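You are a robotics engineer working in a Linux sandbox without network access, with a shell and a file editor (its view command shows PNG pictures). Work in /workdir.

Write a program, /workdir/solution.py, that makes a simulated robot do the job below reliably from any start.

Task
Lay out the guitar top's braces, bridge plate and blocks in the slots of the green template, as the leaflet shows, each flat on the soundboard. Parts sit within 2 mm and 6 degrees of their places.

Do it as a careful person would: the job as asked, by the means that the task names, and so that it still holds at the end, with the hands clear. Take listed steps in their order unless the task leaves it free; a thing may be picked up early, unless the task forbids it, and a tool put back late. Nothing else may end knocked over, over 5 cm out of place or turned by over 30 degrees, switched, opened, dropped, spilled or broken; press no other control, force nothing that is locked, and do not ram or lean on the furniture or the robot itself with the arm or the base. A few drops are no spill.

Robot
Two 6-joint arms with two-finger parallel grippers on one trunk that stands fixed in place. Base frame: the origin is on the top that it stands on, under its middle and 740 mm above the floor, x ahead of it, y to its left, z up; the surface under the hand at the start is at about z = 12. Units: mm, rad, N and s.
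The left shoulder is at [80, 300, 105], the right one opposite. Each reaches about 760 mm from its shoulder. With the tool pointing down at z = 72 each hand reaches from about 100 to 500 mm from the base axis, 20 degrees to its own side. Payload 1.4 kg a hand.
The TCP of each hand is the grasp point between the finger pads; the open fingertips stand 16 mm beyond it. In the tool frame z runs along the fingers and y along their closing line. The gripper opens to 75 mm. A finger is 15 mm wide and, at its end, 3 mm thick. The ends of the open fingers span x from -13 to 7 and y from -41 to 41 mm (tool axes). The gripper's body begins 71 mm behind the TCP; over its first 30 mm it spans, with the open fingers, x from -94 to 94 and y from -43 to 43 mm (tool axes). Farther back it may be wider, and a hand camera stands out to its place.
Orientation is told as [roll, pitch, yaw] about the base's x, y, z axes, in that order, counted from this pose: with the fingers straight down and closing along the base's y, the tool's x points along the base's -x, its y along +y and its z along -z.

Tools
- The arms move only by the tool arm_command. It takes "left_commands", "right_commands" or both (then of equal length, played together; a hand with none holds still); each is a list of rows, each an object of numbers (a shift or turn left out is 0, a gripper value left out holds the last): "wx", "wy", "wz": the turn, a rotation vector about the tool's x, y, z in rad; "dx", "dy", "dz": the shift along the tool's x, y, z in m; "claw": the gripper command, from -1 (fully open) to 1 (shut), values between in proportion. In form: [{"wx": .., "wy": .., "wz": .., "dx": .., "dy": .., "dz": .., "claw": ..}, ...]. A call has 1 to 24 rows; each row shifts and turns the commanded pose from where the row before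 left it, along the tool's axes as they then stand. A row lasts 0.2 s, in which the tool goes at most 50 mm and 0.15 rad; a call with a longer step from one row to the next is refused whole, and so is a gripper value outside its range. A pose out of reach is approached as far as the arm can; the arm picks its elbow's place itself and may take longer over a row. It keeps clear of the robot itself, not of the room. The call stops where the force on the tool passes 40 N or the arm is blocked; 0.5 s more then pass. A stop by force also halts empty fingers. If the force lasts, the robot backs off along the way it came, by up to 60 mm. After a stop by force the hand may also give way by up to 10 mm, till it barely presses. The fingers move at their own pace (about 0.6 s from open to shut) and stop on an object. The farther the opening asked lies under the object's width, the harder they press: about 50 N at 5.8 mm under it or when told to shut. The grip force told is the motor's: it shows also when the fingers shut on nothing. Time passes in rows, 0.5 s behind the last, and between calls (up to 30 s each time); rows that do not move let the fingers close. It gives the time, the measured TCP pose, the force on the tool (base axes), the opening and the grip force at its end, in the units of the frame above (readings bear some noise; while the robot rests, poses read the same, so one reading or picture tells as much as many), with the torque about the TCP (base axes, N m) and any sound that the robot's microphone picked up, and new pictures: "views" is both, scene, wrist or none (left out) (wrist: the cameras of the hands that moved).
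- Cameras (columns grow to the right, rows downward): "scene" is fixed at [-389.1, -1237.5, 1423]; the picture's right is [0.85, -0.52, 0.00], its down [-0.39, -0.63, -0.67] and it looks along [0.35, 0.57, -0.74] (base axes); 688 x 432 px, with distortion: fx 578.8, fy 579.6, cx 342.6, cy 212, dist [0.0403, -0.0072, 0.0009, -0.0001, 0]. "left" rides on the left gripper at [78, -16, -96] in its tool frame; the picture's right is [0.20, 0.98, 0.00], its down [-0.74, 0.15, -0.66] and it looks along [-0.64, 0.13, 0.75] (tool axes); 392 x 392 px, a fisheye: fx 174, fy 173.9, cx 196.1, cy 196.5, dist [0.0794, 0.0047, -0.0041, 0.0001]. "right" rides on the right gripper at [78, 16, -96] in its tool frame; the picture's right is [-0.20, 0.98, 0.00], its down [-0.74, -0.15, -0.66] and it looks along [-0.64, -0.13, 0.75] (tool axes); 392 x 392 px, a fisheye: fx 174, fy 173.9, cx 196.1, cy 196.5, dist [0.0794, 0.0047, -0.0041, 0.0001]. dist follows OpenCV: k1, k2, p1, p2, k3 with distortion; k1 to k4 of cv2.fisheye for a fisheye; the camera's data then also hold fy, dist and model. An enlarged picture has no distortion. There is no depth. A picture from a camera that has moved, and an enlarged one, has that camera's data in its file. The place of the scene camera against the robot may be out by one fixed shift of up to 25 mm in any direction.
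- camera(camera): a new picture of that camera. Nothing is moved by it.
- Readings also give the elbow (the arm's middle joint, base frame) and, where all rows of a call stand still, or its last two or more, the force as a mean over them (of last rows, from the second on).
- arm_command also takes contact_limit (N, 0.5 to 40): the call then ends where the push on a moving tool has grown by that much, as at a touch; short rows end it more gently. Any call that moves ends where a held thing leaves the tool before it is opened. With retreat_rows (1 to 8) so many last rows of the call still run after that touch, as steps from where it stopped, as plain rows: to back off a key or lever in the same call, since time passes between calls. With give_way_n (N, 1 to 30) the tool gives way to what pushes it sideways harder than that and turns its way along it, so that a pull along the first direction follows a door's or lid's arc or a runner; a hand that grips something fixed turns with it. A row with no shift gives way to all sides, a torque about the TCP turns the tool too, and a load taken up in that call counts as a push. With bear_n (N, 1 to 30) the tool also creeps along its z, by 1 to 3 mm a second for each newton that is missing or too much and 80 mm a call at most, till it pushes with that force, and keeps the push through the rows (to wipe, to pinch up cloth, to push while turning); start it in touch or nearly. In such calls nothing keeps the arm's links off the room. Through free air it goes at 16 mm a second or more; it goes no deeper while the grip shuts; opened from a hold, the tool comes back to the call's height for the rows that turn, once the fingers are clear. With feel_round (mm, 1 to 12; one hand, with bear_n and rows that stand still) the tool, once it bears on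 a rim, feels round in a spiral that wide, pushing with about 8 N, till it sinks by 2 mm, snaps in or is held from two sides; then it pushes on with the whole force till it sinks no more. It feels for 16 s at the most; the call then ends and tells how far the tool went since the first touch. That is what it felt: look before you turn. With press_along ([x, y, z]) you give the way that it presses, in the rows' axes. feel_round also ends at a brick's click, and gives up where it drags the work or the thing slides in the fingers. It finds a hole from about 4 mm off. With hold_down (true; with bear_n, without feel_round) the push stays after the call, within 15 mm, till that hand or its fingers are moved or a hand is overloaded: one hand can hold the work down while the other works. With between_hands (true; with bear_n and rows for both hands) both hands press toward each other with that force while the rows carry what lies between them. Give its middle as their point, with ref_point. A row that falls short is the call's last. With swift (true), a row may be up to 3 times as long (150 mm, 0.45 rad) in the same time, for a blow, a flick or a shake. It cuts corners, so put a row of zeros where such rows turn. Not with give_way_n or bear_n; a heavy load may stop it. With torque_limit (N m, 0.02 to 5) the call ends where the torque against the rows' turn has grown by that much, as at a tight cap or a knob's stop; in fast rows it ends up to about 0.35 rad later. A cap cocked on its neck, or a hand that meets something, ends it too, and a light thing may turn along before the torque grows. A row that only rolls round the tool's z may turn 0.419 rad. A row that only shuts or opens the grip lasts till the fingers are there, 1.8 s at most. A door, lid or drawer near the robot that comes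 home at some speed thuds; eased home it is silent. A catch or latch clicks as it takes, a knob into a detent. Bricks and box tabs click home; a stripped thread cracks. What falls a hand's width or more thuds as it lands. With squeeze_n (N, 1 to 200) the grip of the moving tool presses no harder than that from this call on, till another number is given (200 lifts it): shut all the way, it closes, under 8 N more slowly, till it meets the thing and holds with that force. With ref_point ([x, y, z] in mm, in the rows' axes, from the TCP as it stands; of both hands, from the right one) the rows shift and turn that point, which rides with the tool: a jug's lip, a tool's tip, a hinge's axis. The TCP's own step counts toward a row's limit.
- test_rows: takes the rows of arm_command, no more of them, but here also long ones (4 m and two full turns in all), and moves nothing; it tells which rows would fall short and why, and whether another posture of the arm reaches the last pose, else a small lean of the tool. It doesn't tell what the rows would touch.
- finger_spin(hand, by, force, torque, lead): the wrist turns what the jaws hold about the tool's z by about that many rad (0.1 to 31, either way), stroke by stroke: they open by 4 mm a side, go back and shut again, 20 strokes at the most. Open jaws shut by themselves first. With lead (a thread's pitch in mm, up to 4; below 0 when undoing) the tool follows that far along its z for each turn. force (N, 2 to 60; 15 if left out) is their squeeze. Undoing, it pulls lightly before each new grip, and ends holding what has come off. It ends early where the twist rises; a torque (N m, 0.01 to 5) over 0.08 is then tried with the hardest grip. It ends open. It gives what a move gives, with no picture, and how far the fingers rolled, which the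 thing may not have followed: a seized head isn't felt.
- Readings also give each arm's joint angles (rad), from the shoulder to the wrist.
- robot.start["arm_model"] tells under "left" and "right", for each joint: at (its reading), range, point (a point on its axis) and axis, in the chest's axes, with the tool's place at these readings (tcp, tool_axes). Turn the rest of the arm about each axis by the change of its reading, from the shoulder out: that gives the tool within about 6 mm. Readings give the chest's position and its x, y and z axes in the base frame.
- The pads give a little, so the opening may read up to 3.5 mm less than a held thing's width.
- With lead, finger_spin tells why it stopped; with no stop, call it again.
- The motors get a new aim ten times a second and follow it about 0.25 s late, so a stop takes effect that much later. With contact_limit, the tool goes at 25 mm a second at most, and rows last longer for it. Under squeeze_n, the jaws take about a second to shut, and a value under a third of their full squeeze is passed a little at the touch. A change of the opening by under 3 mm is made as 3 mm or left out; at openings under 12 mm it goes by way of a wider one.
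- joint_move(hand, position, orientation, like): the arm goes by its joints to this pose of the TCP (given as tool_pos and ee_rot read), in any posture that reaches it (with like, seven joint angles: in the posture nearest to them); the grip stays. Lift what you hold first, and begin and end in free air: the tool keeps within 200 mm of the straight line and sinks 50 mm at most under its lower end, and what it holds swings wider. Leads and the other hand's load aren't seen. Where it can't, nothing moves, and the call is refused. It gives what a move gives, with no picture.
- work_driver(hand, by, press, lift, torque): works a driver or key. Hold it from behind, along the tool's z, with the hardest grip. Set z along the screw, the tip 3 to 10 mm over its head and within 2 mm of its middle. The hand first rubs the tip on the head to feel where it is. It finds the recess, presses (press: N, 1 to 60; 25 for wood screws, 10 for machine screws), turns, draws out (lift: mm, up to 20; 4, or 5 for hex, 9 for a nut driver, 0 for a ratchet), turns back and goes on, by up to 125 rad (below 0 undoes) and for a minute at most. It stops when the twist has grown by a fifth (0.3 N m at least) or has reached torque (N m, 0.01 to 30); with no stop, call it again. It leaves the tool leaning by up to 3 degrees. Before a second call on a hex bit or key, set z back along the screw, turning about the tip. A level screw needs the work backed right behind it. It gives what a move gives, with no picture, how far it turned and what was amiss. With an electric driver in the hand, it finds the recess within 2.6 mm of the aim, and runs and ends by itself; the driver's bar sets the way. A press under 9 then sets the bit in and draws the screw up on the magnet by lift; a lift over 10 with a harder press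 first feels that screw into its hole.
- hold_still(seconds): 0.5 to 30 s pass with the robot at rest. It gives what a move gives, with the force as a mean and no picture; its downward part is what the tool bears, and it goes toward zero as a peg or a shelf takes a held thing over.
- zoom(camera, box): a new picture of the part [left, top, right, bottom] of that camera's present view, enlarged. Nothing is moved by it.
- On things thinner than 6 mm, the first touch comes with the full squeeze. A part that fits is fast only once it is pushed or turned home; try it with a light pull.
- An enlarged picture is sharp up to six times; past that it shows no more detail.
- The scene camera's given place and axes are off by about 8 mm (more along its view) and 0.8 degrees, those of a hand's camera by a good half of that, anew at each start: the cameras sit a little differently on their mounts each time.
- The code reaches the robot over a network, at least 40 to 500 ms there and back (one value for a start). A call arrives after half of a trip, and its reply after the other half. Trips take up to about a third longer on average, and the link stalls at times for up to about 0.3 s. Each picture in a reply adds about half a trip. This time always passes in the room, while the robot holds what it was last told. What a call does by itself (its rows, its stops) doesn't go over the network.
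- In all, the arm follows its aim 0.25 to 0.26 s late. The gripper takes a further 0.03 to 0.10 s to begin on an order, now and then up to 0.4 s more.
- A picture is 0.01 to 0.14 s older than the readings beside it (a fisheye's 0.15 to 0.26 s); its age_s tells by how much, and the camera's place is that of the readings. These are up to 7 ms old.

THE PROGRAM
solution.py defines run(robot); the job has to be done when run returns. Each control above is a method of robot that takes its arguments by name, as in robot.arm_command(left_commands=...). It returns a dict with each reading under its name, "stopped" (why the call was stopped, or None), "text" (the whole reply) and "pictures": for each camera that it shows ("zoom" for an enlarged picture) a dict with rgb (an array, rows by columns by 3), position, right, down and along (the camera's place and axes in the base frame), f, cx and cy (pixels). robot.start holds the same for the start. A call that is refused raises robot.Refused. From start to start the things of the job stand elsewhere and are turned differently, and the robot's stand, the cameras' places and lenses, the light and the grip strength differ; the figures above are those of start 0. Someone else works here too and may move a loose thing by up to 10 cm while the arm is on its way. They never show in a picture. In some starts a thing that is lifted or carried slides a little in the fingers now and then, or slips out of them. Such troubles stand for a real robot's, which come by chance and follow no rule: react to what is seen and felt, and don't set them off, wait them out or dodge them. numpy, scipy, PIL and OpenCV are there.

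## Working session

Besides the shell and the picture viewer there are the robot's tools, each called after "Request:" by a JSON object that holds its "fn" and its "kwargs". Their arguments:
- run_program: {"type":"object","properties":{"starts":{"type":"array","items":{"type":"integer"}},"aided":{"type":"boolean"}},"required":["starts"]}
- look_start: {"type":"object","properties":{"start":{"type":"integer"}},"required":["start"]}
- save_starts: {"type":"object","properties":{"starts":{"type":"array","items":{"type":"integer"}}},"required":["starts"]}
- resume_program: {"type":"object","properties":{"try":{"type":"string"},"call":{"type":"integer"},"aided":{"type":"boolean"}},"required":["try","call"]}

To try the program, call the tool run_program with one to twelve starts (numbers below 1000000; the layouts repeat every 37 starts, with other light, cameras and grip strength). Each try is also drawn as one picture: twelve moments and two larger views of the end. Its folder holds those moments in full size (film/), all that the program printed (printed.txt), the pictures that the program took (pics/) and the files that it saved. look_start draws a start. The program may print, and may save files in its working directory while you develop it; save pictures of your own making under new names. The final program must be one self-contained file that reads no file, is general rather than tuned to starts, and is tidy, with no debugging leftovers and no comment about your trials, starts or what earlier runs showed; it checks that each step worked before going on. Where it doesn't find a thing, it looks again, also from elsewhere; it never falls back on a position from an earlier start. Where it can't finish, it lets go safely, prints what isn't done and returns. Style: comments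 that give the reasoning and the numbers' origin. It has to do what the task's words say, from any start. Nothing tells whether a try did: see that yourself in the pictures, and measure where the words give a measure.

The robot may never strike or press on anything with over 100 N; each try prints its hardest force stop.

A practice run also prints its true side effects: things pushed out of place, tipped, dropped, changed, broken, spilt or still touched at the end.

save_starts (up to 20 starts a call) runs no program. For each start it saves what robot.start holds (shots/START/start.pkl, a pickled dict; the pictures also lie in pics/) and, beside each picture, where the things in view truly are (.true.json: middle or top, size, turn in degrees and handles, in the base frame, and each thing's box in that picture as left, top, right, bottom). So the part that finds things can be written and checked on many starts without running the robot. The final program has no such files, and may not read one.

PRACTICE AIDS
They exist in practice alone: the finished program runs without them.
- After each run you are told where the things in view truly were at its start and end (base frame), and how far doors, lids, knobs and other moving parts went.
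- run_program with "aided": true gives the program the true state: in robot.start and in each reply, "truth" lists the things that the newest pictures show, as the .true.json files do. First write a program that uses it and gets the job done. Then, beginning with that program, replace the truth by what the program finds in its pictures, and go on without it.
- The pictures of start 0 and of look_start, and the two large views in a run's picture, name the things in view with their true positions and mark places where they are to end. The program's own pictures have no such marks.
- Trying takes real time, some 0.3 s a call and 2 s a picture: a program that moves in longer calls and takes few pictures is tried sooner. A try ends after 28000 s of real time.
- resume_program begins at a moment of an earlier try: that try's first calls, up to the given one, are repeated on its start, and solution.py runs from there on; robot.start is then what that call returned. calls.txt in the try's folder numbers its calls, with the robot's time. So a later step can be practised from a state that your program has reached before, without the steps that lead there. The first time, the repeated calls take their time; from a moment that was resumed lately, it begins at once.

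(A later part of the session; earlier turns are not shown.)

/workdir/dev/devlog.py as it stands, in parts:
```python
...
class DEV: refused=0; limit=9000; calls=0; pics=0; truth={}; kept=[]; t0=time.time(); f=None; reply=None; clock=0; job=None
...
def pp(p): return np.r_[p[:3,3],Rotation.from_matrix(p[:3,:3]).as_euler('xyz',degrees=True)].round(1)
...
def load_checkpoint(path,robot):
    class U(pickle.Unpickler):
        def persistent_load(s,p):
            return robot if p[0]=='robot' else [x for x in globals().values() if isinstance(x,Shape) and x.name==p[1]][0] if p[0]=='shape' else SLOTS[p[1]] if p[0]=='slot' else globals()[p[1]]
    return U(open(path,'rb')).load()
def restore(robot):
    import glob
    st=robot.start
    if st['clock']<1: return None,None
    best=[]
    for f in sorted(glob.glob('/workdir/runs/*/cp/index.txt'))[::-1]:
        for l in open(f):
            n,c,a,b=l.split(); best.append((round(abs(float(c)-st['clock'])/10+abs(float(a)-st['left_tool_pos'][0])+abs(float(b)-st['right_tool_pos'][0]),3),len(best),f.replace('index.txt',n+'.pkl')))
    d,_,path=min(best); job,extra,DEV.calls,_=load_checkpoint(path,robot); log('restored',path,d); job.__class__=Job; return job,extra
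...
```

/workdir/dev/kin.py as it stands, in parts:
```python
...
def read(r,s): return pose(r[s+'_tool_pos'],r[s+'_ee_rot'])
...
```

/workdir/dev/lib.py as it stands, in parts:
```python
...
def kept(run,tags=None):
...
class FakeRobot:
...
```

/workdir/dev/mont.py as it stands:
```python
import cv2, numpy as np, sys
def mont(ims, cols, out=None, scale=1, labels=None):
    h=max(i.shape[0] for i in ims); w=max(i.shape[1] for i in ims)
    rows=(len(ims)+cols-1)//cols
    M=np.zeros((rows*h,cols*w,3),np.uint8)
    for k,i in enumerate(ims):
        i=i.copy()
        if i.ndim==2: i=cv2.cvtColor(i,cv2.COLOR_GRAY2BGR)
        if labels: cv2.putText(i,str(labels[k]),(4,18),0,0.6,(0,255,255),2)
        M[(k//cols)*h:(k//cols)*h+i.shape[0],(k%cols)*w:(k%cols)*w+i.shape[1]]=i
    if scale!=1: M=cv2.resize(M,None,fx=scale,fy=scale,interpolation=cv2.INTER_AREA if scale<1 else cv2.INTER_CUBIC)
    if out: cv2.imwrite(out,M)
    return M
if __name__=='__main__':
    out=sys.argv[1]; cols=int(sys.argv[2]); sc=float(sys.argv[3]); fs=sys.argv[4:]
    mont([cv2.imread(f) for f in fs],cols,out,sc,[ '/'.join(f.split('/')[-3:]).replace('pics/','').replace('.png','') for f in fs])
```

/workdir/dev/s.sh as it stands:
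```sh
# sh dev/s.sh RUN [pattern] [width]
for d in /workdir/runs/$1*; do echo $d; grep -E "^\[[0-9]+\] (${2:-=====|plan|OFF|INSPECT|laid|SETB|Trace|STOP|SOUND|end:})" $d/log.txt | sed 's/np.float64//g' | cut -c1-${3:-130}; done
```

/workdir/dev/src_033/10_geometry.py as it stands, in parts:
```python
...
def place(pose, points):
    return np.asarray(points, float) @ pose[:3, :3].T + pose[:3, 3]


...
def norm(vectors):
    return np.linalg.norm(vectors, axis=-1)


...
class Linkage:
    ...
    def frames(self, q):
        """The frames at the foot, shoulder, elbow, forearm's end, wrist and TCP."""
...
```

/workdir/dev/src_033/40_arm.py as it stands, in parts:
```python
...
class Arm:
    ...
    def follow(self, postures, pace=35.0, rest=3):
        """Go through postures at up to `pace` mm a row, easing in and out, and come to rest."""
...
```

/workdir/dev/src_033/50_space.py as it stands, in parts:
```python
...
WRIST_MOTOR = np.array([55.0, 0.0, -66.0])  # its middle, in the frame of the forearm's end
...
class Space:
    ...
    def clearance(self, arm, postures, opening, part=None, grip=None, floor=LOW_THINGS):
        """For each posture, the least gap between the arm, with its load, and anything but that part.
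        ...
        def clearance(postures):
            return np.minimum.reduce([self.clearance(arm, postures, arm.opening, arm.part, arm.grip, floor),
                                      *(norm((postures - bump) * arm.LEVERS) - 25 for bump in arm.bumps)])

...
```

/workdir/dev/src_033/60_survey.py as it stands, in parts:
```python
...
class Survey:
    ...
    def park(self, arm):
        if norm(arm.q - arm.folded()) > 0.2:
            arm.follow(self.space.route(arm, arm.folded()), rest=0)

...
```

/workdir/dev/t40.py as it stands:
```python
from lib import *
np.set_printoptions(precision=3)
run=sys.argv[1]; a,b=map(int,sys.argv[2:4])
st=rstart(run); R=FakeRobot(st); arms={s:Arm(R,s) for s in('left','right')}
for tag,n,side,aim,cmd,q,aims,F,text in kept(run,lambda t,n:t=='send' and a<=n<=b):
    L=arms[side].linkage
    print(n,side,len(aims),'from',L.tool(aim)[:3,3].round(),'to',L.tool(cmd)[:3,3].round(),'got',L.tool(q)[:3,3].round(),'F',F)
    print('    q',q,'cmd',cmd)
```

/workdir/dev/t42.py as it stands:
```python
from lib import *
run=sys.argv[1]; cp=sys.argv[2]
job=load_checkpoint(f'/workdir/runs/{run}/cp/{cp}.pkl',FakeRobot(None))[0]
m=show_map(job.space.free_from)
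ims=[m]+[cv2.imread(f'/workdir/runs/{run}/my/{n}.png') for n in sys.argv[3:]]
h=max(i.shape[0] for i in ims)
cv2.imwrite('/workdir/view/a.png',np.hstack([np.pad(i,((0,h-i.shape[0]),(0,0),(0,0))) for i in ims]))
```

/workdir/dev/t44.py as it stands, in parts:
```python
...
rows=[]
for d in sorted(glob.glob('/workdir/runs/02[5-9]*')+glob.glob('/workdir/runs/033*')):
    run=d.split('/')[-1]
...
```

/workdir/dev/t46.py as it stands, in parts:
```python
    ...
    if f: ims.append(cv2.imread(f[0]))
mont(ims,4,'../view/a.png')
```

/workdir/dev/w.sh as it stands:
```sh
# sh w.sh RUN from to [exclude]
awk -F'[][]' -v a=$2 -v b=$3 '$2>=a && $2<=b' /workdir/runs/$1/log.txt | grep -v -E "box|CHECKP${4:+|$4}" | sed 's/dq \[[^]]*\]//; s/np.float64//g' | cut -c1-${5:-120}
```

```bash
cd /workdir/dev && cat > t47.py <<'E'
from lib import *
np.set_printoptions(precision=3)
D=[]
for d in sorted(glob.glob('/workdir/runs/033*')):
    run=d.split('/')[-1]; K=kept(run,['send'])
    cp=open(d+'/cp/index.txt').read().split('\n')[-2].split()[0]
    job=load_checkpoint(f'{d}/cp/{cp}.pkl',FakeRobot(None))[0]
    for arm in job.arms:
        D+=[(int(run[9:]),n,arm.side=='left',cmd[3]+arm.zero[3],q[3]+arm.zero[3],q[4]+arm.zero[4],q[5]+arm.zero[5]) for _,n,side,aim,cmd,q,aims,F,text in K if side==arm.side and len(aims)>1 and norm(aims[-1]-aims[-2])<1e-9 and not(run=='033_start31' and n>1160)]
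D=np.array(D); D=D[D[:,3]>1.66]
im=np.full((500,1400,3),255,np.uint8)
for r in D:
    x=int(700+r[6]*330); y0,y1=(int(480-(v-1.62)*2400) for v in r[3:5]); bad=r[3]-r[4]>.025
    cv2.line(im,(x,y0),(x,y1),(0,0,255) if bad else (200,200,200)); cv2.circle(im,(x,y1),2,(255,0,0) if r[2] else (0,140,0),-1)
for v in(1.65,1.7,1.75,1.8): cv2.putText(im,str(v),(0,int(480-(v-1.62)*2400)),0,.4,0)
for v in range(-2,3): cv2.putText(im,str(v),(700+v*330,495),0,.4,0)
cv2.imwrite('../view/a.png',im); print(D[D[:,3]-D[:,4]>.025])
E
rm -f ../view/a.png; python t47.py
```

```text
[[ 23.    236.      0.      1.711   1.685  -0.128   1.526]
 [ 23.    286.      0.      1.671   1.645  -0.024  -1.918]
 [ 29.    241.      0.      1.766   1.728  -0.001  -0.784]
 [ 29.    242.      0.      1.757   1.728  -0.001  -0.784]
 [ 29.    243.      0.      1.766   1.724  -0.011  -0.787]
 [ 29.    244.      0.      1.757   1.725  -0.008  -0.788]
 [ 29.    251.      0.      1.777   1.733  -0.004  -0.791]
 [ 29.    258.      0.      1.724   1.695   0.077  -1.77 ]
 [ 29.    260.      0.      1.724   1.694   0.077  -1.775]
 [ 29.    577.      0.      1.736   1.707  -0.176   1.692]
 [ 29.    578.      0.      1.746   1.706  -0.18    1.689]
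 [ 29.    579.      0.      1.736   1.703  -0.182   1.684]
 [ 29.    593.      0.      1.824   1.736  -0.191   1.696]
 [ 30.    206.      0.      1.784   1.756  -0.048  -0.902]
 [ 34.    808.      0.      1.748   1.721  -0.237   1.511]]
```

View /workdir/view/a.png

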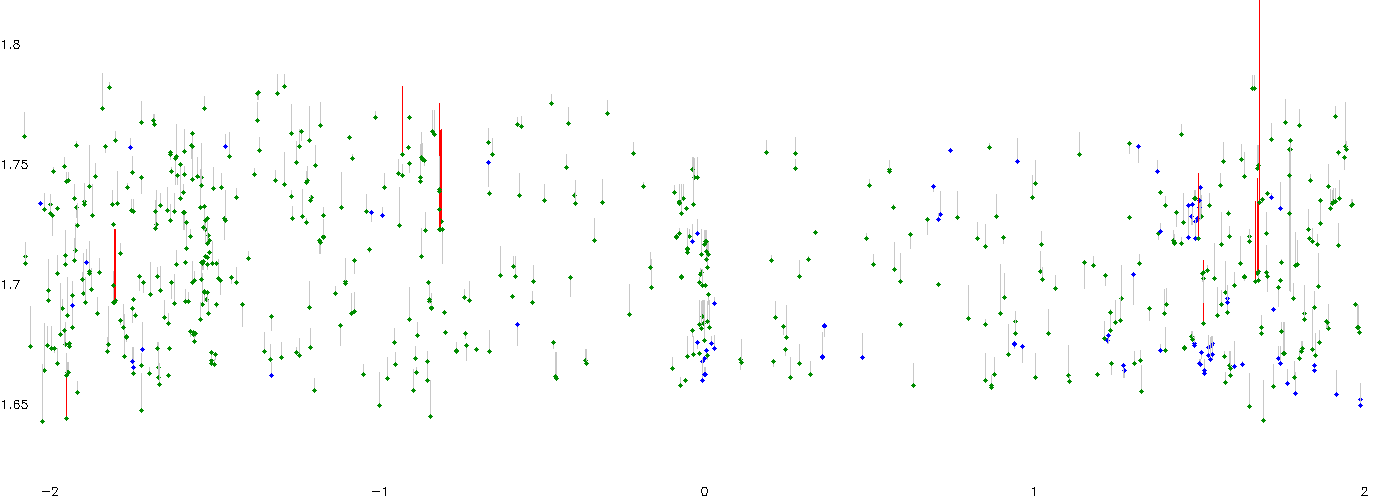

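```bash
cd /workdir/dev && python - <<'E'
from lib import *
np.set_printoptions(precision=3)
K=kept('033_start29',['send'])
for _,n,side,aim,cmd,q,aims,F,text in K:
    if side=='right' and cmd[3]>1.675 and len(aims)>1 and norm(aims[-1]-aims[-2])<1e-9 and n>45:
        print(n,q,cmd[3].round(3),(cmd[3]-q[3]).round(3),'pitch',(q[1:4].sum()-np.pi).round(2),[l for l in text.split('\n') if 'right_torque' in l][0][13:])
E
```

```text
61 [-1.012 -0.173  1.686  1.71  -0.317 -1.478] 1.715 0.005 pitch 0.08  [0.02, -0.08, 0.03]
190 [-1.315 -0.56   1.356  1.681  0.     0.007] 1.689 0.008 pitch -0.67  [-0.07, -0.02, -0.05]
232 [ 1.16   0.283  1.224  1.704 -0.231  1.8  ] 1.713 0.009 pitch 0.07  [0.08, 0.04, -0.05]
241 [-0.78   0.915  0.457  1.663  0.008 -0.759] 1.701 0.038 pitch -0.11  [-0.2, -0.15, 0.03]
242 [-0.781  0.922  0.454  1.663  0.009 -0.76 ] 1.691 0.029 pitch -0.1  [-0.13, -0.14, -0.02]
243 [-0.776  0.915  0.455  1.659 -0.001 -0.762] 1.7 0.041 pitch -0.11  [-0.34, -0.31, 0.02]
244 [-0.778  0.918  0.452  1.659  0.002 -0.764] 1.692 0.032 pitch -0.11  [-0.29, -0.29, -0.03]
251 [-0.781  0.903  0.519  1.668  0.006 -0.766] 1.712 0.044 pitch -0.05  [-0.14, -0.2, 0.05]
332 [ 0.236 -0.069  1.524  1.685 -0.467 -1.901] 1.689 0.004 pitch -0.0  [0.08, -0.02, 0.04]
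336 [-0.165  0.18   1.288  1.718  0.529  1.7  ] 1.724 0.006 pitch 0.04  [-0.07, 0.01, 0.0]
340 [-0.166  0.181  1.288  1.718  0.53   1.705] 1.724 0.006 pitch 0.05  [-0.1, -0.03, 0.02]
443 [ 1.289  0.2    1.569  1.684 -0.569  0.598] 1.688 0.004 pitch 0.31  [0.02, 0.03, 0.02]
447 [ 1.289  0.202  1.57   1.684 -0.571  0.598] 1.688 0.004 pitch 0.31  [0.07, 0.04, 0.03]
485 [0.15  0.399 1.075 1.694 0.331 1.98 ] 1.712 0.018 pitch 0.03  [-0.05, 0.0, -0.04]
531 [-1.315 -0.558  1.359  1.684  0.011  0.003] 1.689 0.005 pitch -0.66  [-0.01, 0.0, -0.08]
571 [0.073 0.473 0.906 1.684 0.265 1.715] 1.694 0.01 pitch -0.08  [-0.1, -0.03, -0.04]
575 [0.073 0.473 0.905 1.686 0.266 1.716] 1.694 0.008 pitch -0.08  [-0.07, -0.04, -0.06]
578 [-0.797  0.978  0.381  1.641 -0.17   1.714] 1.681 0.039 pitch -0.14  [-0.25, -0.31, 0.03]
593 [-0.801  0.945  0.513  1.67  -0.181  1.721] 1.759 0.089 pitch -0.01  [-0.44, -0.49, -0.03]
659 [-1.309 -0.553  1.358  1.67   0.009  0.006] 1.689 0.019 pitch -0.67  [-0.08, 0.06, 0.03]
733 [-0.355 -0.168  1.725  1.692 -0.161 -1.31 ] 1.697 0.005 pitch 0.11  [0.04, -0.1, 0.04]
875 [ 0.613  0.047  1.258  1.709 -0.281 -1.787] 1.724 0.015 pitch -0.13  [0.07, -0.01, 0.06]
951 [ 0.092  0.596  0.978  1.691 -0.593  0.227] 1.696 0.005 pitch 0.12  [0.06, -0.02, 0.06]
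955 [-1.107  0.185  1.545  1.718  0.378 -1.765] 1.72 0.002 pitch 0.31  [-0.07, 0.05, 0.08]
962 [ 0.573  0.348  0.931  1.719 -0.169 -1.233] 1.724 0.005 pitch -0.14  [0.04, 0.04, 0.08]
977 [-0.39   0.392  1.18   1.691  0.357 -0.177] 1.695 0.004 pitch 0.12  [0.0, -0.08, -0.05]
980 [ 0.461 -0.268  1.472  1.7   -0.448 -1.184] 1.696 -0.004 pitch -0.24  [0.02, 0.07, 0.05]
992 [-0.052  0.062  1.507  1.702 -0.167 -1.124] 1.712 0.01 pitch 0.13  [0.06, -0.03, 0.03]
995 [ 0.27  -0.011  1.467  1.694 -0.51  -1.776] 1.691 -0.002 pitch 0.01  [0.03, 0.1, 0.07]
999 [-0.195  0.021  1.429  1.689  0.528  1.978] 1.684 -0.005 pitch -0.0  [-0.06, 0.03, -0.02]
1012 [-0.     0.189  1.236  1.686 -0.282 -1.141] 1.694 0.009 pitch -0.03  [0.06, -0.03, 0.05]
1018 [-0.137 -0.027  1.628  1.716 -0.285 -1.255] 1.724 0.008 pitch 0.17  [0.09, -0.08, -0.09]
1028 [-0.017  0.451  0.985  1.677  0.405  1.928] 1.686 0.009 pitch -0.03  [-0.02, 0.0, -0.06]
1046 [-0.919  0.325  1.299  1.673  0.394 -0.523] 1.683 0.009 pitch 0.16  [-0.08, 0.01, -0.06]
1053 [-0.102  0.149  1.285  1.693  0.168  1.984] 1.696 0.003 pitch -0.01  [-0.02, -0.04, -0.02]
```

```bash
cd /workdir/dev && cat ../runs/033_start29/cp/index.txt | head -8 | tr '\n' ';'; ls ../runs/033_start29/my | grep -E "^(25[0-9]|0[0-9]+_scene)" | tr '\n' ' '; rm -f ../view/a.png; python t42.py 033_start29 257 $(ls ../runs/033_start29/my | grep scene | tail -1 | sed s/.png//) 255_right; python - <<'E'
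from lib import *
job=load_checkpoint('/workdir/runs/033_start29/cp/257.pkl',FakeRobot(None))[0]
print(pp(job.template_pose)); arm=job.arms[1]
for q in([-0.778,0.918,0.452,1.659,0.002,-0.764],[-0.801,0.945,0.513,1.67,-0.181,1.721],[-0.797,0.978,0.381,1.641,-0.17,1.714]):
    fr=arm.frames(np.array(q)); print([f[:3,3].round() for f in fr[2:]],place(fr[3],WRIST_MOTOR).round(), job.space.clearance(arm,np.array([q]),40,floor=None))
E
```

```text
119 268.0 473.9 106.5;155 347.1 320.2 105.8;189 416.6 172.7 105.1;235 514.0 104.2 268.8;257 565.0 104.2 361.3;295 640.7 104.6 290.0;339 732.5 104.8 376.5;379 815.1 104.8 250.7;000_scene.png 037_scene.png 253_right.png 255_right.png 256_zoom.png 259_right.png [ 341.4 -233.4   19.     0.     0.   -90.9]
[array([ 225., -464.,  266.]), array([ 399., -641.,  313.]), array([ 401., -642.,  239.]), array([ 406., -602.,   72.])] [ 439. -681.  249.] [108.58]
[array([ 224., -471.,  260.]), array([ 396., -654.,  286.]), array([ 393., -650.,  212.]), array([ 338., -697.,   56.])] [ 431. -690.  216.] [54.39]
[array([ 228., -474.,  253.]), array([ 398., -653.,  303.]), array([ 402., -656.,  229.]), array([ 361., -716.,   73.])] [ 440. -696.  240.] [54.45]
```

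View /workdir/view/a.png

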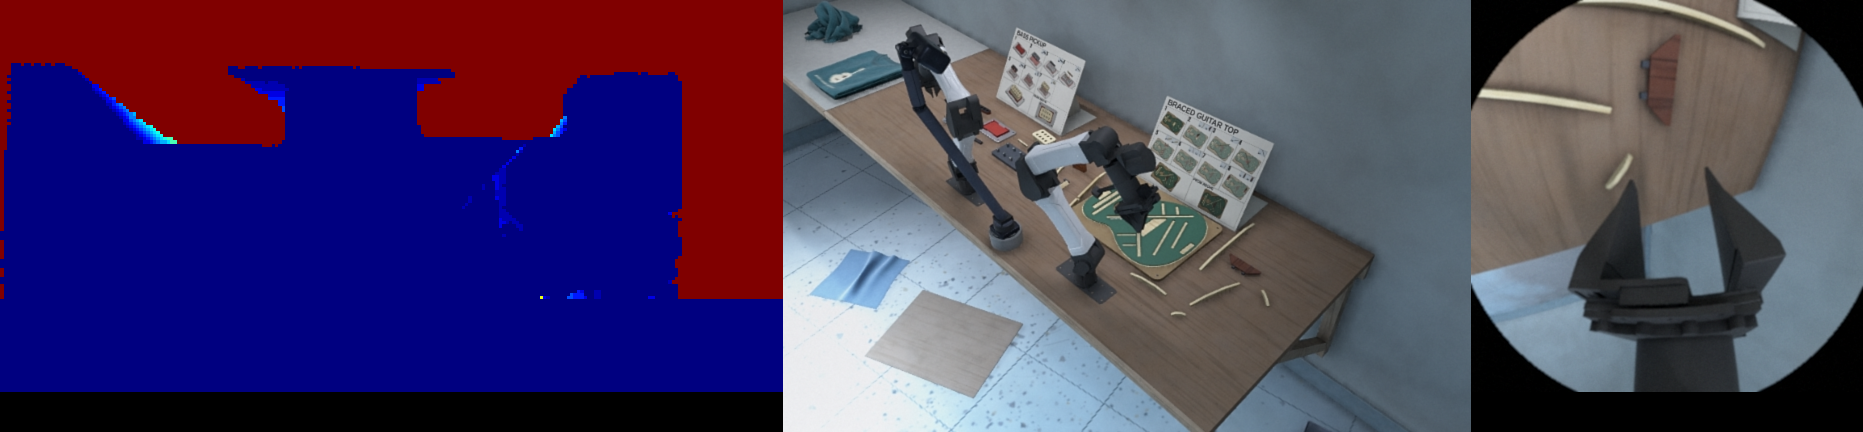

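```bash
cd /workdir && cat dev/e20.py | head -20; cat build.py; cat > dev/e21.py <<'E'
def run(robot):
    job=restore(robot)[0]; arm=job.arms[1]
    np.set_printoptions(precision=3)
    job.park(job.arms[0]); job.park(arm)
    for q in ([-0.78,0.8,0.45,1.70,0,-0.76],[-1.3,0.8,0.45,1.70,0,-0.76],[-1.3,0.92,0.45,1.70,0,-0.76],[-0.78,0.92,0.45,1.70,0,-0.76],[-1.3,0.4,0.45,1.70,0,-0.76],[-1.3,0.65,0.72,1.70,0,-0.76],[-1.3,0.4,0.97,1.70,0,-0.76],[-1.3,0.4,0.97,1.75,0,-0.76]):
        arm.follow([np.array(q)],rest=5)
        print(arm.q,(arm.q-q)[3].round(3),arm.force,DEV.reply['right_torque'])
E
python build.py dev/e21.py
```

```text
def run(robot):
    self=restore(robot)[0]
    if len(self.open_slots())==1: self.fill(self.open_slots()[0])
    todo=[(p,p.slot) for p in self.parts if p.slot] or [(self.loose(SLOTS[0]),SLOTS[0])]
    for arm in self.arms[::-1]:
      for part,slot in todo:
        seat=part.pose=self.nearest_seat(part,slot); part.slot=None
        for side in (1,-1):
            try:
                self.look_at(arm,part.corners,190+0.3*part.shape.length,unit(UP+0.7*side*seat[:3,1]))
                view=arm.zoom(grown(part.corners,20))
                self.pin([arm.look(),view])
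                keep('insp',view,part.shape,SLOTS.index(slot),seat,[p.solid for p in self.parts if p is not part],self.template_pose)
            except Setback as e: log('SETBACK',e)
        part.slot=slot
"""python build.py [experiment.py] -> solution.py ; python build.py final -> without the DEV lines"""
import glob,sys,re
text=''.join(open(f).read() for f in sorted(glob.glob('/workdir/src/*.py')))
arg=sys.argv[1] if len(sys.argv)>1 else ''
if arg=='final':
    text=''.join(l for l in text.splitlines(True) if '#DEV' not in l)
else:
    text+='\n'+open('/workdir/dev/devlog.py').read()
    if arg: text+='\n'+open(arg).read()
    text+='\nrun=dev_wrap(run)\n'
compile(text,'solution.py','exec')
open('/workdir/solution.py','w').write(text); print(len(text.splitlines()),'lines')
2427 lines
```

Request:
{"fn": "resume_program", "kwargs": {"try": "033_start29", "call": 235}}

```text
start 29: the program ran to its end; ended at 551 s after 10 calls; force stops 0; side effects: none; picture: runs/034_start29/film.png
truly, at the start (base frame, mm): lower cross brace middle [320.0, -7.0, 8.0], turned 15.0 degrees; upper cross brace middle [463.0, -513.0, 8.0], turned 1.0 degrees; transverse bar middle [318.0, 218.0, 8.0], turned -171.0 degrees; flat brace middle [250.0, 72.0, 7.0], turned 5.0 degrees; long tone bar middle [281.0, -605.0, 7.0], turned -18.0 degrees; short tone bar middle [175.0, -444.0, 7.0], turned -84.0 degrees; long finger brace middle [346.0, 152.0, 6.0], turned -160.0 degrees; short finger brace middle [500.0, 51.0, 6.0], turned 158.0 degrees; long finger brace middle [368.0, -715.0, 6.0], turned -129.0 degrees; short finger brace middle [151.0, -579.0, 6.0], turned -49.0 degrees; bridge plate middle [419.0, -597.0, 10.0], turned 0.0 degrees; neck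 block middle [489.0, 149.0, 29.0], turned -120.0 degrees; end block middle [406.0, 112.0, 33.0], turned 7.0 degrees; pickup cover middle [429.0, 340.0, 12.0], turned -95.0 degrees; maple spacer middle [359.0, 285.0, 5.0], turned -87.0 degrees; pole piece middle [299.0, 315.0, 19.0], turned -90.0 degrees
truly, at the end (base frame, mm): lower cross brace middle [320.0, -7.0, 8.0], turned 15.0 degrees; upper cross brace middle [463.0, -513.0, 8.0], turned 1.0 degrees; transverse bar middle [318.0, 218.0, 8.0], turned -171.0 degrees; flat brace middle [353.0, -93.0, 18.0], turned 180.0 degrees; long tone bar middle [281.0, -605.0, 7.0], turned -18.0 degrees; short tone bar middle [175.0, -444.0, 7.0], turned -84.0 degrees; long finger brace middle [346.0, 152.0, 6.0], turned -160.0 degrees; short finger brace middle [500.0, 51.0, 6.0], turned 158.0 degrees; long finger brace middle [368.0, -715.0, 6.0], turned -129.0 degrees; short finger brace middle [151.0, -579.0, 6.0], turned -49.0 degrees; bridge plate middle [419.0, -597.0, 10.0], turned 0.0 degrees; neck block middle [489.0, 149.0, 29.0], turned -120.0 degrees; end block middle [406.0, 112.0, 33.0], turned 7.0 degrees; pole piece middle [254.0, 395.0, 19.0], turned -90.0 degrees; bar magnet middle [247.0, 530.0, 5.0], turned -86.0 degrees; pole piece middle [254.0, 355.0, 19.0], turned -90.0 degrees
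[-0.781  0.796  0.457  1.67   0.005 -0.755] -0.03 [-6.29  6.05 -3.93] [-0.21, -0.1, 0.03]
[-1.302  0.807  0.448  1.714  0.001 -0.761] 0.014 [ 1.52 -6.72  2.22] [-0.01, 0.08, 0.04]
[-1.303  0.918  0.451  1.71  -0.001 -0.763] 0.01 [-0.33  0.31  0.88] [0.01, 0.02, 0.04]
[-0.778  0.922  0.449  1.663  0.009 -0.77 ] -0.037 [-0.4   0.87  0.06] [-0.22, -0.18, -0.05]
[-1.303  0.398  0.457  1.714  0.015 -0.76 ] 0.014 [ 0.42 -0.15 -1.3 ] [0.06, 0.03, 0.01]
[-1.303  0.651  0.719  1.707  0.001 -0.762] 0.007 [-0.81  2.39  0.25] [-0.03, 0.06, 0.01]
[-1.305  0.401  0.973  1.71   0.001 -0.761] 0.01 [ 1.15 -5.65  2.02] [0.02, 0.02, 0.03]
[-1.303  0.399  0.971  1.747  0.001 -0.761] -0.003 [-1.4   2.29 -2.08] [-0.13, 0.01, 0.01]
```

```bash
cd /workdir/dev && python - <<'E'
from lib import *
np.set_printoptions(precision=2)
for d in sorted(glob.glob('/workdir/runs/033*')):
  run=d.split('/')[-1]
  for _,n,side,aim,cmd,q,aims,F,text in kept(run,['send']):
    if cmd[3]>1.66 and len(aims)>1 and norm(aims[-1]-aims[-2])<1e-9 and n>45 and (abs(abs(q[0])-.79)<.08 or cmd[3]-q[3]>.025 or q[2]<.55) and not(run[-2:]=='31' and n>1160):
        print(run[-2:],n,side[0],q,(cmd[3]-q[3]).round(3),[l for l in text.split('\n') if side+'_torque' in l][0][13:])
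E
```

```text
23 236 r [-0.91  0.7   0.63  1.69 -0.12  1.56] 0.026  [-0.01, 0.11, 0.0]
23 286 r [-1.27  0.83  0.65  1.65 -0.01 -1.89] 0.025  [-0.04, -0.04, -0.03]
23 1272 r [-0.83  0.05  1.49  1.67  0.52  1.15] 0.013  [-0.04, 0.07, -0.03]
26 317 r [-0.84  0.    1.76  1.71  0.45 -1.72] 0.005  [-0.12, 0.03, 0.11]
26 321 r [-0.83  0.    1.77  1.71  0.45 -1.72] 0.005  [-0.05, 0.01, 0.06]
26 748 r [-0.74  0.15  1.49  1.67  0.22 -1.83] 0.006  [-0.07, 0.06, 0.05]
26 752 r [-0.74  0.15  1.49  1.67  0.22 -1.83] 0.007  [-0.08, 0.04, 0.01]
27 64 r [ 0.84  0.15  1.38  1.72 -0.14 -0.92] 0.002  [0.06, 0.04, 0.05]
27 1132 r [-0.73  0.38  1.26  1.69  0.37 -1.63] -0.007  [-0.03, 0.08, 0.06]
27 1372 r [-0.78  0.13  1.67  1.71  0.55 -1.12] 0.014  [0.0, -0.09, -0.07]
27 1378 r [-0.73  0.25  1.2   1.71  0.21 -0.49] 0.003  [-0.07, 0.03, -0.07]
28 201 r [ 1.25  0.91  0.48  1.71  0.04 -0.86] 0.015  [-0.06, 0.01, 0.05]
28 202 r [ 1.24  0.92  0.47  1.72  0.04 -0.86] 0.005  [-0.05, 0.01, -0.01]
28 203 r [ 1.24  0.92  0.44  1.72  0.05 -0.85] 0.007  [0.0, -0.01, -0.06]
28 204 r [ 1.24  0.93  0.43  1.72  0.04 -0.85] -0.002  [0.04, 0.02, 0.02]
28 215 r [ 1.24  0.93  0.44  1.72  0.04 -0.86] 0.01  [0.04, 0.06, 0.04]
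28 561 r [-0.14  0.76  0.5   1.71 -0.56 -1.25] 0.003  [0.07, -0.07, -0.02]
28 1071 r [-0.83 -0.13  1.83  1.7   0.48 -1.98] -0.008  [-0.06, 0.04, 0.02]
29 241 r [-0.78  0.92  0.46  1.66  0.01 -0.76] 0.038  [-0.2, -0.15, 0.03]
29 242 r [-0.78  0.92  0.45  1.66  0.01 -0.76] 0.029  [-0.13, -0.14, -0.02]
29 243 r [-0.78  0.91  0.46  1.66 -0.   -0.76] 0.041  [-0.34, -0.31, 0.02]
29 244 r [-0.78  0.92  0.45  1.66  0.   -0.76] 0.032  [-0.29, -0.29, -0.03]
29 251 r [-0.78  0.9   0.52  1.67  0.01 -0.77] 0.044  [-0.14, -0.2, 0.05]
29 576 r [-0.8   0.96  0.41  1.64 -0.17  1.72] 0.024  [-0.05, -0.14, 0.08]
29 577 r [-0.8   0.97  0.41  1.64 -0.17  1.72] 0.029  [-0.13, -0.08, -0.04]
29 578 r [-0.8   0.98  0.38  1.64 -0.17  1.71] 0.039  [-0.25, -0.31, 0.03]
29 579 r [-0.8   0.97  0.39  1.64 -0.17  1.71] 0.034  [-0.25, -0.28, -0.03]
29 593 r [-0.8   0.94  0.51  1.67 -0.18  1.72] 0.089  [-0.44, -0.49, -0.03]
30 71 l [-0.86  0.16  1.43  1.7   0.12 -0.39] 0.002 [0.0, 0.04, -0.03]
30 123 r [-0.7   0.79  0.46  1.7   0.45  1.9 ] 0.008  [-0.02, 0.05, -0.08]
30 191 r [ 1.22  0.95  0.37  1.72 -0.05 -0.9 ] -0.001  [0.01, 0.03, 0.05]
30 192 r [ 1.22  0.95  0.37  1.72 -0.04 -0.89] -0.004  [0.07, -0.04, -0.01]
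30 206 r [ 1.22  0.94  0.39  1.72 -0.05 -0.91] 0.028  [0.04, 0.04, 0.03]
30 237 r [-0.74  0.9   0.48  1.66 -0.07 -0.83] 0.008  [-0.03, 0.01, 0.04]
30 238 r [-0.74  0.9   0.48  1.67 -0.07 -0.83] 0.0  [-0.04, -0.03, 0.02]
30 324 r [ 0.7   0.88  0.51  1.69  0.   -0.79] -0.014  [0.03, -0.03, 0.04]
30 556 l [-0.18  1.04  0.42  1.68 -0.44  1.75] 0.005 [-0.03, -0.04, -0.01]
30 977 r [-0.8   0.23  1.38  1.67  0.23 -1.48] 0.001  [0.04, -0.04, 0.05]
31 224 l [ 0.32  0.91  0.49  1.66 -0.03 -0.18] 0.004 [-0.03, -0.08, 0.07]
31 241 l [ 0.32  0.95  0.45  1.68 -0.03 -0.18] 0.025 [-0.02, -0.06, 0.0]
31 1049 l [-0.73  0.18  1.4   1.71 -0.05  0.51] -0.005 [0.05, 0.0, -0.03]
31 1051 l [-0.73  0.18  1.4   1.71 -0.05  0.51] -0.005 [0.05, 0.0, -0.04]
34 117 r [-0.8  -0.01  1.56  1.67  0.16  1.66] 0.005  [-0.02, -0.08, -0.02]
34 674 l [-0.78  0.55  0.91  1.69 -0.1   0.73] 0.01 [0.02, -0.11, -0.05]
34 676 l [-0.78  0.56  0.91  1.69 -0.1   0.72] 0.003 [0.01, 0.0, -0.01]
34 677 l [-0.76  0.56  0.89  1.7  -0.09  0.71] -0.002 [-0.03, 0.01, 0.07]
34 791 r [-0.87  0.56  0.83  1.71 -0.37 -1.87] 0.003  [-0.05, 0.03, 0.09]
34 792 r [-0.87  0.56  0.84  1.71 -0.37 -1.88] 0.003  [-0.02, 0.03, 0.03]
34 808 r [ 0.49  0.83  0.47  1.69 -0.24  1.55] 0.027  [0.08, 0.01, -0.04]
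34 1243 r [ 1.26  0.91  0.48  1.67 -0.08  1.8 ] -0.0  [0.04, 0.06, -0.03]
34 1244 r [ 1.26  0.91  0.48  1.68 -0.08  1.81] 0.001  [0.02, 0.02, -0.01]
34 1260 r [ 1.24  0.93  0.44  1.7  -0.09  1.83] 0.007  [0.06, 0.04, -0.04]
34 1303 r [-0.79  0.43  1.28  1.68  0.26  0.91] 0.009  [-0.06, -0.04, 0.01]
34 1600 r [ 0.75  0.21  1.49  1.71 -0.31  1.69] 0.01  [0.11, 0.0, 0.05]
34 1626 r [-0.77  0.1   1.45  1.7   0.23 -1.72] 0.013  [-0.02, 0.03, 0.08]
35 399 l [-0.72  0.38  1.03  1.66  0.11  0.07] 0.001 [-0.03, 0.04, -0.05]
35 618 l [-0.85  0.22  1.28  1.69 -0.5  -1.29] 0.005 [0.08, -0.03, 0.03]
35 762 l [0.73 0.55 1.01 1.68 0.12 1.7 ] 0.005 [0.0, 0.06, -0.02]
35 764 l [0.73 0.55 1.01 1.69 0.11 1.7 ] -0.0 [0.01, 0.03, 0.0]
35 771 l [0.73 0.53 1.03 1.67 0.12 1.69] 0.013 [-0.01, -0.06, 0.04]
35 870 r [ 0.82 -0.    1.4   1.72 -0.47 -1.8 ] -0.003  [0.04, 0.02, 0.05]
35 881 l [-0.85 -0.04  1.72  1.72  0.35 -1.59] 0.005 [-0.06, 0.02, 0.03]
35 898 l [-0.81  0.28  1.06  1.73  0.26  0.3 ] -0.004 [0.05, -0.02, -0.02]
35 910 l [-0.74 -0.04  1.57  1.7  -0.5  -1.91] -0.003 [0.09, -0.02, 0.05]
35 926 l [-0.84  0.19  1.34  1.71  0.45  1.84] 0.007 [-0.07, 0.05, -0.05]
35 927 l [-0.84  0.19  1.34  1.72  0.46  1.85] 0.004 [-0.06, 0.04, -0.03]
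35 958 r [ 0.73  0.39  1.12  1.68 -0.36 -1.64] -0.001  [0.03, 0.07, 0.03]
36 136 r [-1.36  0.9   0.51  1.69  0.62 -2.  ] -0.0  [-0.11, 0.05, 0.06]
36 361 r [-0.96  0.9   0.48  1.66  0.12  0.97] -0.003  [-0.02, 0.03, -0.01]
36 375 r [-0.95  0.94  0.39  1.71  0.11  0.96] 0.013  [0.01, -0.06, 0.01]
36 559 r [-0.81  0.13  1.37  1.72  0.5   1.51] 0.002  [-0.04, 0.07, -0.04]
36 563 r [-0.81  0.13  1.37  1.72  0.5   1.51] 0.003  [0.0, 0.01, -0.01]
36 720 r [ 0.79  0.15  1.62  1.69 -0.46  1.65] 0.002  [0.12, 0.04, -0.06]
36 936 r [-0.81  0.18  1.34  1.71  0.5   1.43] 0.01  [-0.06, 0.06, -0.02]
```

```bash
cd /workdir/dev && sh w.sh 033_start31 1130 1230 "glide|track|sight" 250 | head -40; python t40.py 033_start31 1158 1170; sh s.sh 033_start31 "=====|SETB" 110 | uniq -f1 | head -70
```

```text
[1134] INSPECT neck block 2 [0.2 0.4 0.6]
[1134] ===== 12 end block [367.3 347.5 -0.6 0.1 -0.1 49.4]
[1135] plan relay end block inf 3.79 left True 0.0 0.0 15.0 [160. 160. 0. 0. 0. 56.4]
[1141] settle [0.56 0.67 0.15 -0.1 0.39 -0.13]
[1147] shut 14.2 [-1.1 -1.7 -0.1 0.7 -0.3 -0. ]
[1151] settle [-0.44 0.62 0.52 0.13 -0.43 0.36]
[1156] laid True [-0.4 -1.6 1. -0.3 0.1 0.3]
[1159] ===== 12 end block [162.4 157.4 0.7 0. 0. 57.1]
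[1160] plan direct end block 0.09 right [8.3 0. 57.4 180. -10. 180. ]
[1165] settle [-4.51 -8.08 1.68 0.39 -0.28 1.07]
[1166] stop row 2 (row 2: the arm would meet the other arm; short by 4.0 mm and 0.017 rad)
[1166] SETBACK the right arm was stopped: row 2 (row 2: the arm would meet the other arm; short by 4.0 mm and 0.017 rad)
[1169] stop row 2 (row 2: the arm would meet the other arm; short by 4.0 mm and 0.0 rad)
[1172] stop row 1 (row 1: the arm would meet the other arm; short by 4.0 mm and 0.017 rad)
[1175] stop row 2 (row 2: the arm would meet the other arm; short by 4.0 mm and 0.0 rad)
[1178] explore [160. 160. 0.]
[1185] recognise red [160. 159. 20.] 71 [('end block', 0.25, 1.0, [1.3, 0.3, 0.1]), ('end block', 1.97, 0.68, [34.7, -16.9, -89.7])]
[1185] ===== 12 end block [163.5 159.4 1.3 0.3 0.1 57.1]
[1186] plan direct end block 0.21 right [12. 0. 57.1 180. -15. 180. ]
[1190] stop row 6 (row 6: the arm would meet the other arm; short by 8.0 mm and 0.017 rad)
[1190] SETBACK the right arm was stopped: row 6 (row 6: the arm would meet the other arm; short by 8.0 mm and 0.017 rad)
[1193] explore [160. 160. 0.]
[1200] recognise red [156. 154. 20.] 70 [('end block', 0.97, 0.85, [0.7, 0.2, 0.0]), ('end block', 2.7, 0.59, [29.1, -105.5, -89.3])]
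[1200] ===== 12 end block [163. 159.7 0.7 0.2 0. 57.1]
[1201] plan direct end block 0.21 right [12. 0. 57.1 180. -15. 180. ]
[1205] stop row 6 (row 6: the arm would meet the other arm; short by 11.0 mm and 0.017 rad)
[1205] SETBACK the right arm was stopped: row 6 (row 6: the arm would meet the other arm; short by 11.0 mm and 0.017 rad)
[1208] stop row 2 (row 2: the arm would meet the other arm; short by 5.0 mm and 0.0 rad)
[1211] stop row 2 (row 2: the arm would meet the other arm; short by 5.0 mm and 0.0 rad)
[1214] stop row 2 (row 2: the arm would meet the other arm; short by 7.0 mm and 0.0 rad)
[1217] stop row 2 (row 2: the arm would meet the other arm; short by 7.0 mm and 0.0 rad)
[1220] stop row 1 (row 1: the arm would meet the other arm; short by 4.0 mm and 0.017 rad)
[1223] stop row 2 (row 2: the arm would meet the other arm; short by 9.0 mm and 0.0 rad)
[1223] explore [160. 160. 0.]
[1230] recognise red [158. 156. 20.] 74 [('end block', 0.24, 1.0, [-1.5, -0.5, 0.6]), ('end block', 2.64, 0.57, [28.7, -59.2, -89.2])]
[1230] ===== 12 end block [163.6 157.9 -1.5 -0.5 0.6 57.3]
1158 left 3 from [160. 168.  55.] to [160. 168.  55.] got [159. 169.  55.] F [ 0.48  0.36 -1.3 ]
    q [-0.659 -0.406  2.185  1.405  0.006  1.712] cmd [-0.655 -0.405  2.184  1.401 -0.002  1.711]
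1159 left 8 from [160. 168.  55.] to [157. 169.  91.] got [157. 169.  89.] F [ 1.12  1.03 -2.05]
    q [-0.664 -0.43   2.063  1.554  0.003  1.715] cmd [-0.662 -0.431  2.056  1.564 -0.003  1.72 ]
1160 left 1 from [157. 169.  91.] to [157. 169.  91.] got [157. 169.  89.] F [ 1.34  0.65 -0.96]
    q [-0.665 -0.43   2.063  1.554  0.003  1.716] cmd [-0.662 -0.431  2.056  1.564 -0.003  1.72 ]
1161 right 3 from [ 108. -467.  288.] to [ 108. -467.  288.] got [ 106. -467.  287.] F [-0.89 -0.73  0.47]
    q [-1.325 -0.556  1.358  1.685  0.024  0.01 ] cmd [-1.301 -0.552  1.352  1.689  0.009 -0.008]
1162 left 15 from [157. 169.  91.] to [107. 467. 289.] got [107. 470. 288.] F [ 1.6 -0.7 -2.9]
    q [ 1.302 -0.551  1.358  1.672  0.002  0.015] cmd [ 1.302 -0.553  1.348  1.689 -0.009 -0.008]
1163 right 24 from [ 108. -467.  288.] to [291.  69. 159.] got [290.  67. 160.] F [-3.  -6.2 -4.1]
    q [ 0.995  0.619  0.615  1.644 -0.039 -0.311] cmd [ 0.997  0.632  0.597  1.653 -0.045 -0.319]
1164 right 9 from [291.  69. 159.] to [148. 153. 109.] got [158. 151. 115.] F [ 7.38 -5.44  2.66]
    q [ 1.341  0.8    0.49   1.641 -0.05  -0.368] cmd [ 1.364  0.82   0.478  1.65  -0.051 -0.369]
1165 right 12 from [148. 153. 109.] to [147. 151. 110.] got [156. 151. 109.] F [  2.6 -13.5  -5.6]
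    q [ 1.344  0.822  0.476  1.656 -0.046 -0.361] cmd [ 1.362  0.818  0.479  1.66  -0.042 -0.361]
1166 right 6 from [156. 151. 109.] to [144. 149. 110.] got [154. 147. 109.] F [8.  5.8 3. ]
    q [ 1.346  0.812  0.495  1.658 -0.042 -0.362] cmd [ 1.364  0.815  0.481  1.669 -0.032 -0.354]
1167 right 4 from [154. 147. 109.] to [154. 147. 109.] got [154. 147. 109.] F [8.52 5.7  2.41]
    q [ 1.346  0.81   0.497  1.656 -0.041 -0.361] cmd [ 1.346  0.812  0.495  1.658 -0.042 -0.362]
1168 right 3 from [154. 147. 109.] to [154. 147. 109.] got [157. 146. 108.] F [ 0.26 -2.99 -1.52]
    q [ 1.338  0.811  0.498  1.656 -0.043 -0.361] cmd [ 1.346  0.812  0.495  1.658 -0.042 -0.362]
1169 right 8 from [154. 147. 109.] to [153. 146. 143.] got [154. 147. 110.] F [ 6.   0.9 -6.1]
    q [ 1.344  0.81   0.491  1.661 -0.041 -0.36 ] cmd [ 1.346  0.733  0.494  1.658 -0.042 -0.362]
1170 right 4 from [154. 147. 110.] to [154. 147. 110.] got [154. 147. 110.] F [ 6.21  0.12 -5.87]
    q [ 1.344  0.81   0.491  1.661 -0.041 -0.36 ] cmd [ 1.344  0.81   0.491  1.661 -0.041 -0.36 ]
/workdir/runs/033_start31
[129] ===== 0 flat brace [287.2 288.6 8.4 0.4 -0.1 -1.3]
[170] ===== 0 flat brace [480.7 380.3 -0.1 0. 0. -15.1]
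[175] SETBACK the flat brace is not where it was
[184] ===== 0 flat brace [481.7 379.4 -0.6 0.6 0.1 164.8]
[221] ===== 0 flat brace [510.5 448.4 0.2 0. 0. -175.2]
[267] ===== 1 bridge plate [383.4 883.5 18.3 47.3 9.2 85.1]
[273] SETBACK the bridge plate is not where it was
[288] ===== 1 bridge plate [387.2 876.9 19.9 56.4 1.3 92.3]
[294] SETBACK the bridge plate is not where it was
[337] ===== 1 bridge plate [419.1 -401.4 9.2 -0.4 -0.3 89.3]
[372] ===== 1 bridge plate [459.3 -540.3 0.8 0. 0. -137.1]
[417] ===== 1 bridge plate [356. -90.9 18.3 1.6 1.8 -0.7]
[434] SETBACK the fingers missed the bridge plate
[448] ===== 1 bridge plate [355.4 -90.6 17.8 1.2 1.8 -1.2]
[468] SETBACK the fingers missed the bridge plate
[483] ===== 1 bridge plate [355.3 -90.8 18. 0.5 1.9 -0.8]
[501] SETBACK the fingers missed the bridge plate
[515] ===== 1 bridge plate [354.1 -91.5 17.8 1.4 2.1 -0.9]
[562] ===== 2 lower cross brace [439.7 184. -6.4 -31.5 -0.6 -1.4]
[570] SETBACK the lower cross brace is not where it was
[579] ===== 2 lower cross brace [436.6 187. 2.2 0.2 -0.3 -2. ]
[620] ===== 3 upper cross brace [353.6 -315.4 2.4 0.3 -0.2 1.2]
[651] ===== 3 upper cross brace [368.6 -461.7 0.4 0. 0. 93.7]
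[691] ===== 4 long finger brace [310.4 -392.8 1.9 0.1 0.2 111.5]
[732] ===== 5 short finger brace [468.9 -430.8 1.2 -0.1 0.2 -127.5]
[773] ===== 6 long finger brace [132.9 182.2 2.1 0.3 0.2 -95.1]
[802] ===== 6 long finger brace [151.2 138.9 0.8 0. 0. -109.5]
[864] ===== 7 short finger brace [415.6 285.3 -0. -0.1 -0. 179.8]
[916] ===== 8 long tone bar [237.1 -534. 0.6 -0.4 -0.3 166.4]
[962] ===== 9 short tone bar [210.7 -391.5 2.7 -0.2 0.4 31.5]
[1000] ===== 10 transverse bar [330.2 252.5 -0.1 -0.1 0.2 -1. ]
[1047] ===== 11 neck block [89.4 67.8 1.8 0.5 -0.1 -179.2]
[1072] ===== 11 neck block [161. 95.9 0.6 0. 0. -103.9]
[1134] ===== 12 end block [367.3 347.5 -0.6 0.1 -0.1 49.4]
[1159] ===== 12 end block [162.4 157.4 0.7 0. 0. 57.1]
[1166] SETBACK the right arm was stopped: row 2 (row 2: the arm would meet the other arm; short by 4.0 mm and 
[1185] ===== 12 end block [163.5 159.4 1.3 0.3 0.1 57.1]
[1190] SETBACK the right arm was stopped: row 6 (row 6: the arm would meet the other arm; short by 8.0 mm and 
[1200] ===== 12 end block [163. 159.7 0.7 0.2 0. 57.1]
[1205] SETBACK the right arm was stopped: row 6 (row 6: the arm would meet the other arm; short by 11.0 mm and
[1230] ===== 12 end block [163.6 157.9 -1.5 -0.5 0.6 57.3]
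[1236] SETBACK the right arm was stopped: row 6 (row 6: the arm would meet the other arm; short by 12.0 mm and
[1246] ===== 12 end block [163.2 159.8 2.3 -0.3 0. 57.1]
[1251] SETBACK the right arm was stopped: row 5 (row 5: the arm would meet the other arm; short by 4.0 mm and 
[1277] ===== 12 end block [163.5 158.7 0.3 0.2 0.1 57. ]
[1283] SETBACK the right arm was stopped: row 6 (row 6: the arm would meet the other arm; short by 11.0 mm and
[1293] ===== check
[1422] ===== 12 end block [163.8 159.7 1.6 0. -0.2 57.1]
[1427] SETBACK the right arm was stopped: row 1 (row 1: the arm would meet the other arm; short by 11.0 mm and
[1449] ===== 12 end block [162.9 158.2 0.5 0.1 0.1 57.2]
[1455] SETBACK the right arm was stopped: row 6 (row 6: the arm would meet the other arm; short by 7.0 mm and 
[1465] ===== 12 end block [162.6 159.7 1.3 -0.1 0.2 57.1]
[1470] SETBACK the right arm was stopped: row 6 (row 6: the arm would meet the other arm; short by 13.0 mm and
[1495] ===== 12 end block [163.6 158.3 0.2 0.1 -0. 57.2]
[1501] SETBACK the right arm was stopped: row 6 (row 6: the arm would meet the other arm; short by 9.0 mm and 
[1517] ===== 12 end block [162.3 159.9 1.5 0.2 0. 57.1]
[1522] SETBACK the right arm was stopped: row 6 (row 6: the arm would meet the other arm; short by 6.0 mm and 
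[1535] ===== 12 end block [163. 159.8 0.4 0.1 -0.1 57.1]
[1540] SETBACK the right arm was stopped: row 6 (row 6: the arm would meet the other arm; short by 10.0 mm and
[1563] ===== check
[1677] ===== 7 short finger brace [245.1 -101.8 16.2 -2.4 -1.6 134.5]
[1762] ===== 7 short finger brace [248.8 -104.2 24. 90.1 -0.2 -51.7]
[1795] ===== 7 short finger brace [164.7 -61. 4.1 90. 0. 88.8]
[1827] ===== 7 short finger brace [156.1 82.5 4.8 90. 0. 59.4]
[1866] ===== 7 short finger brace [163.1 85.3 4.1 90. 0. -103.3]
[1895] ===== 7 short finger brace [175.6 68.8 4.2 90. 0. -98.7]
[1928] ===== 7 short finger brace [162.3 -48.9 5.1 90. 0. 73.2]
[1964] ===== 7 short finger brace [152.7 -94.1 4.2 90. 0. -8.7]
[1995] ===== 7 short finger brace [166.5 53. 3.6 90. 0. 65.4]
```

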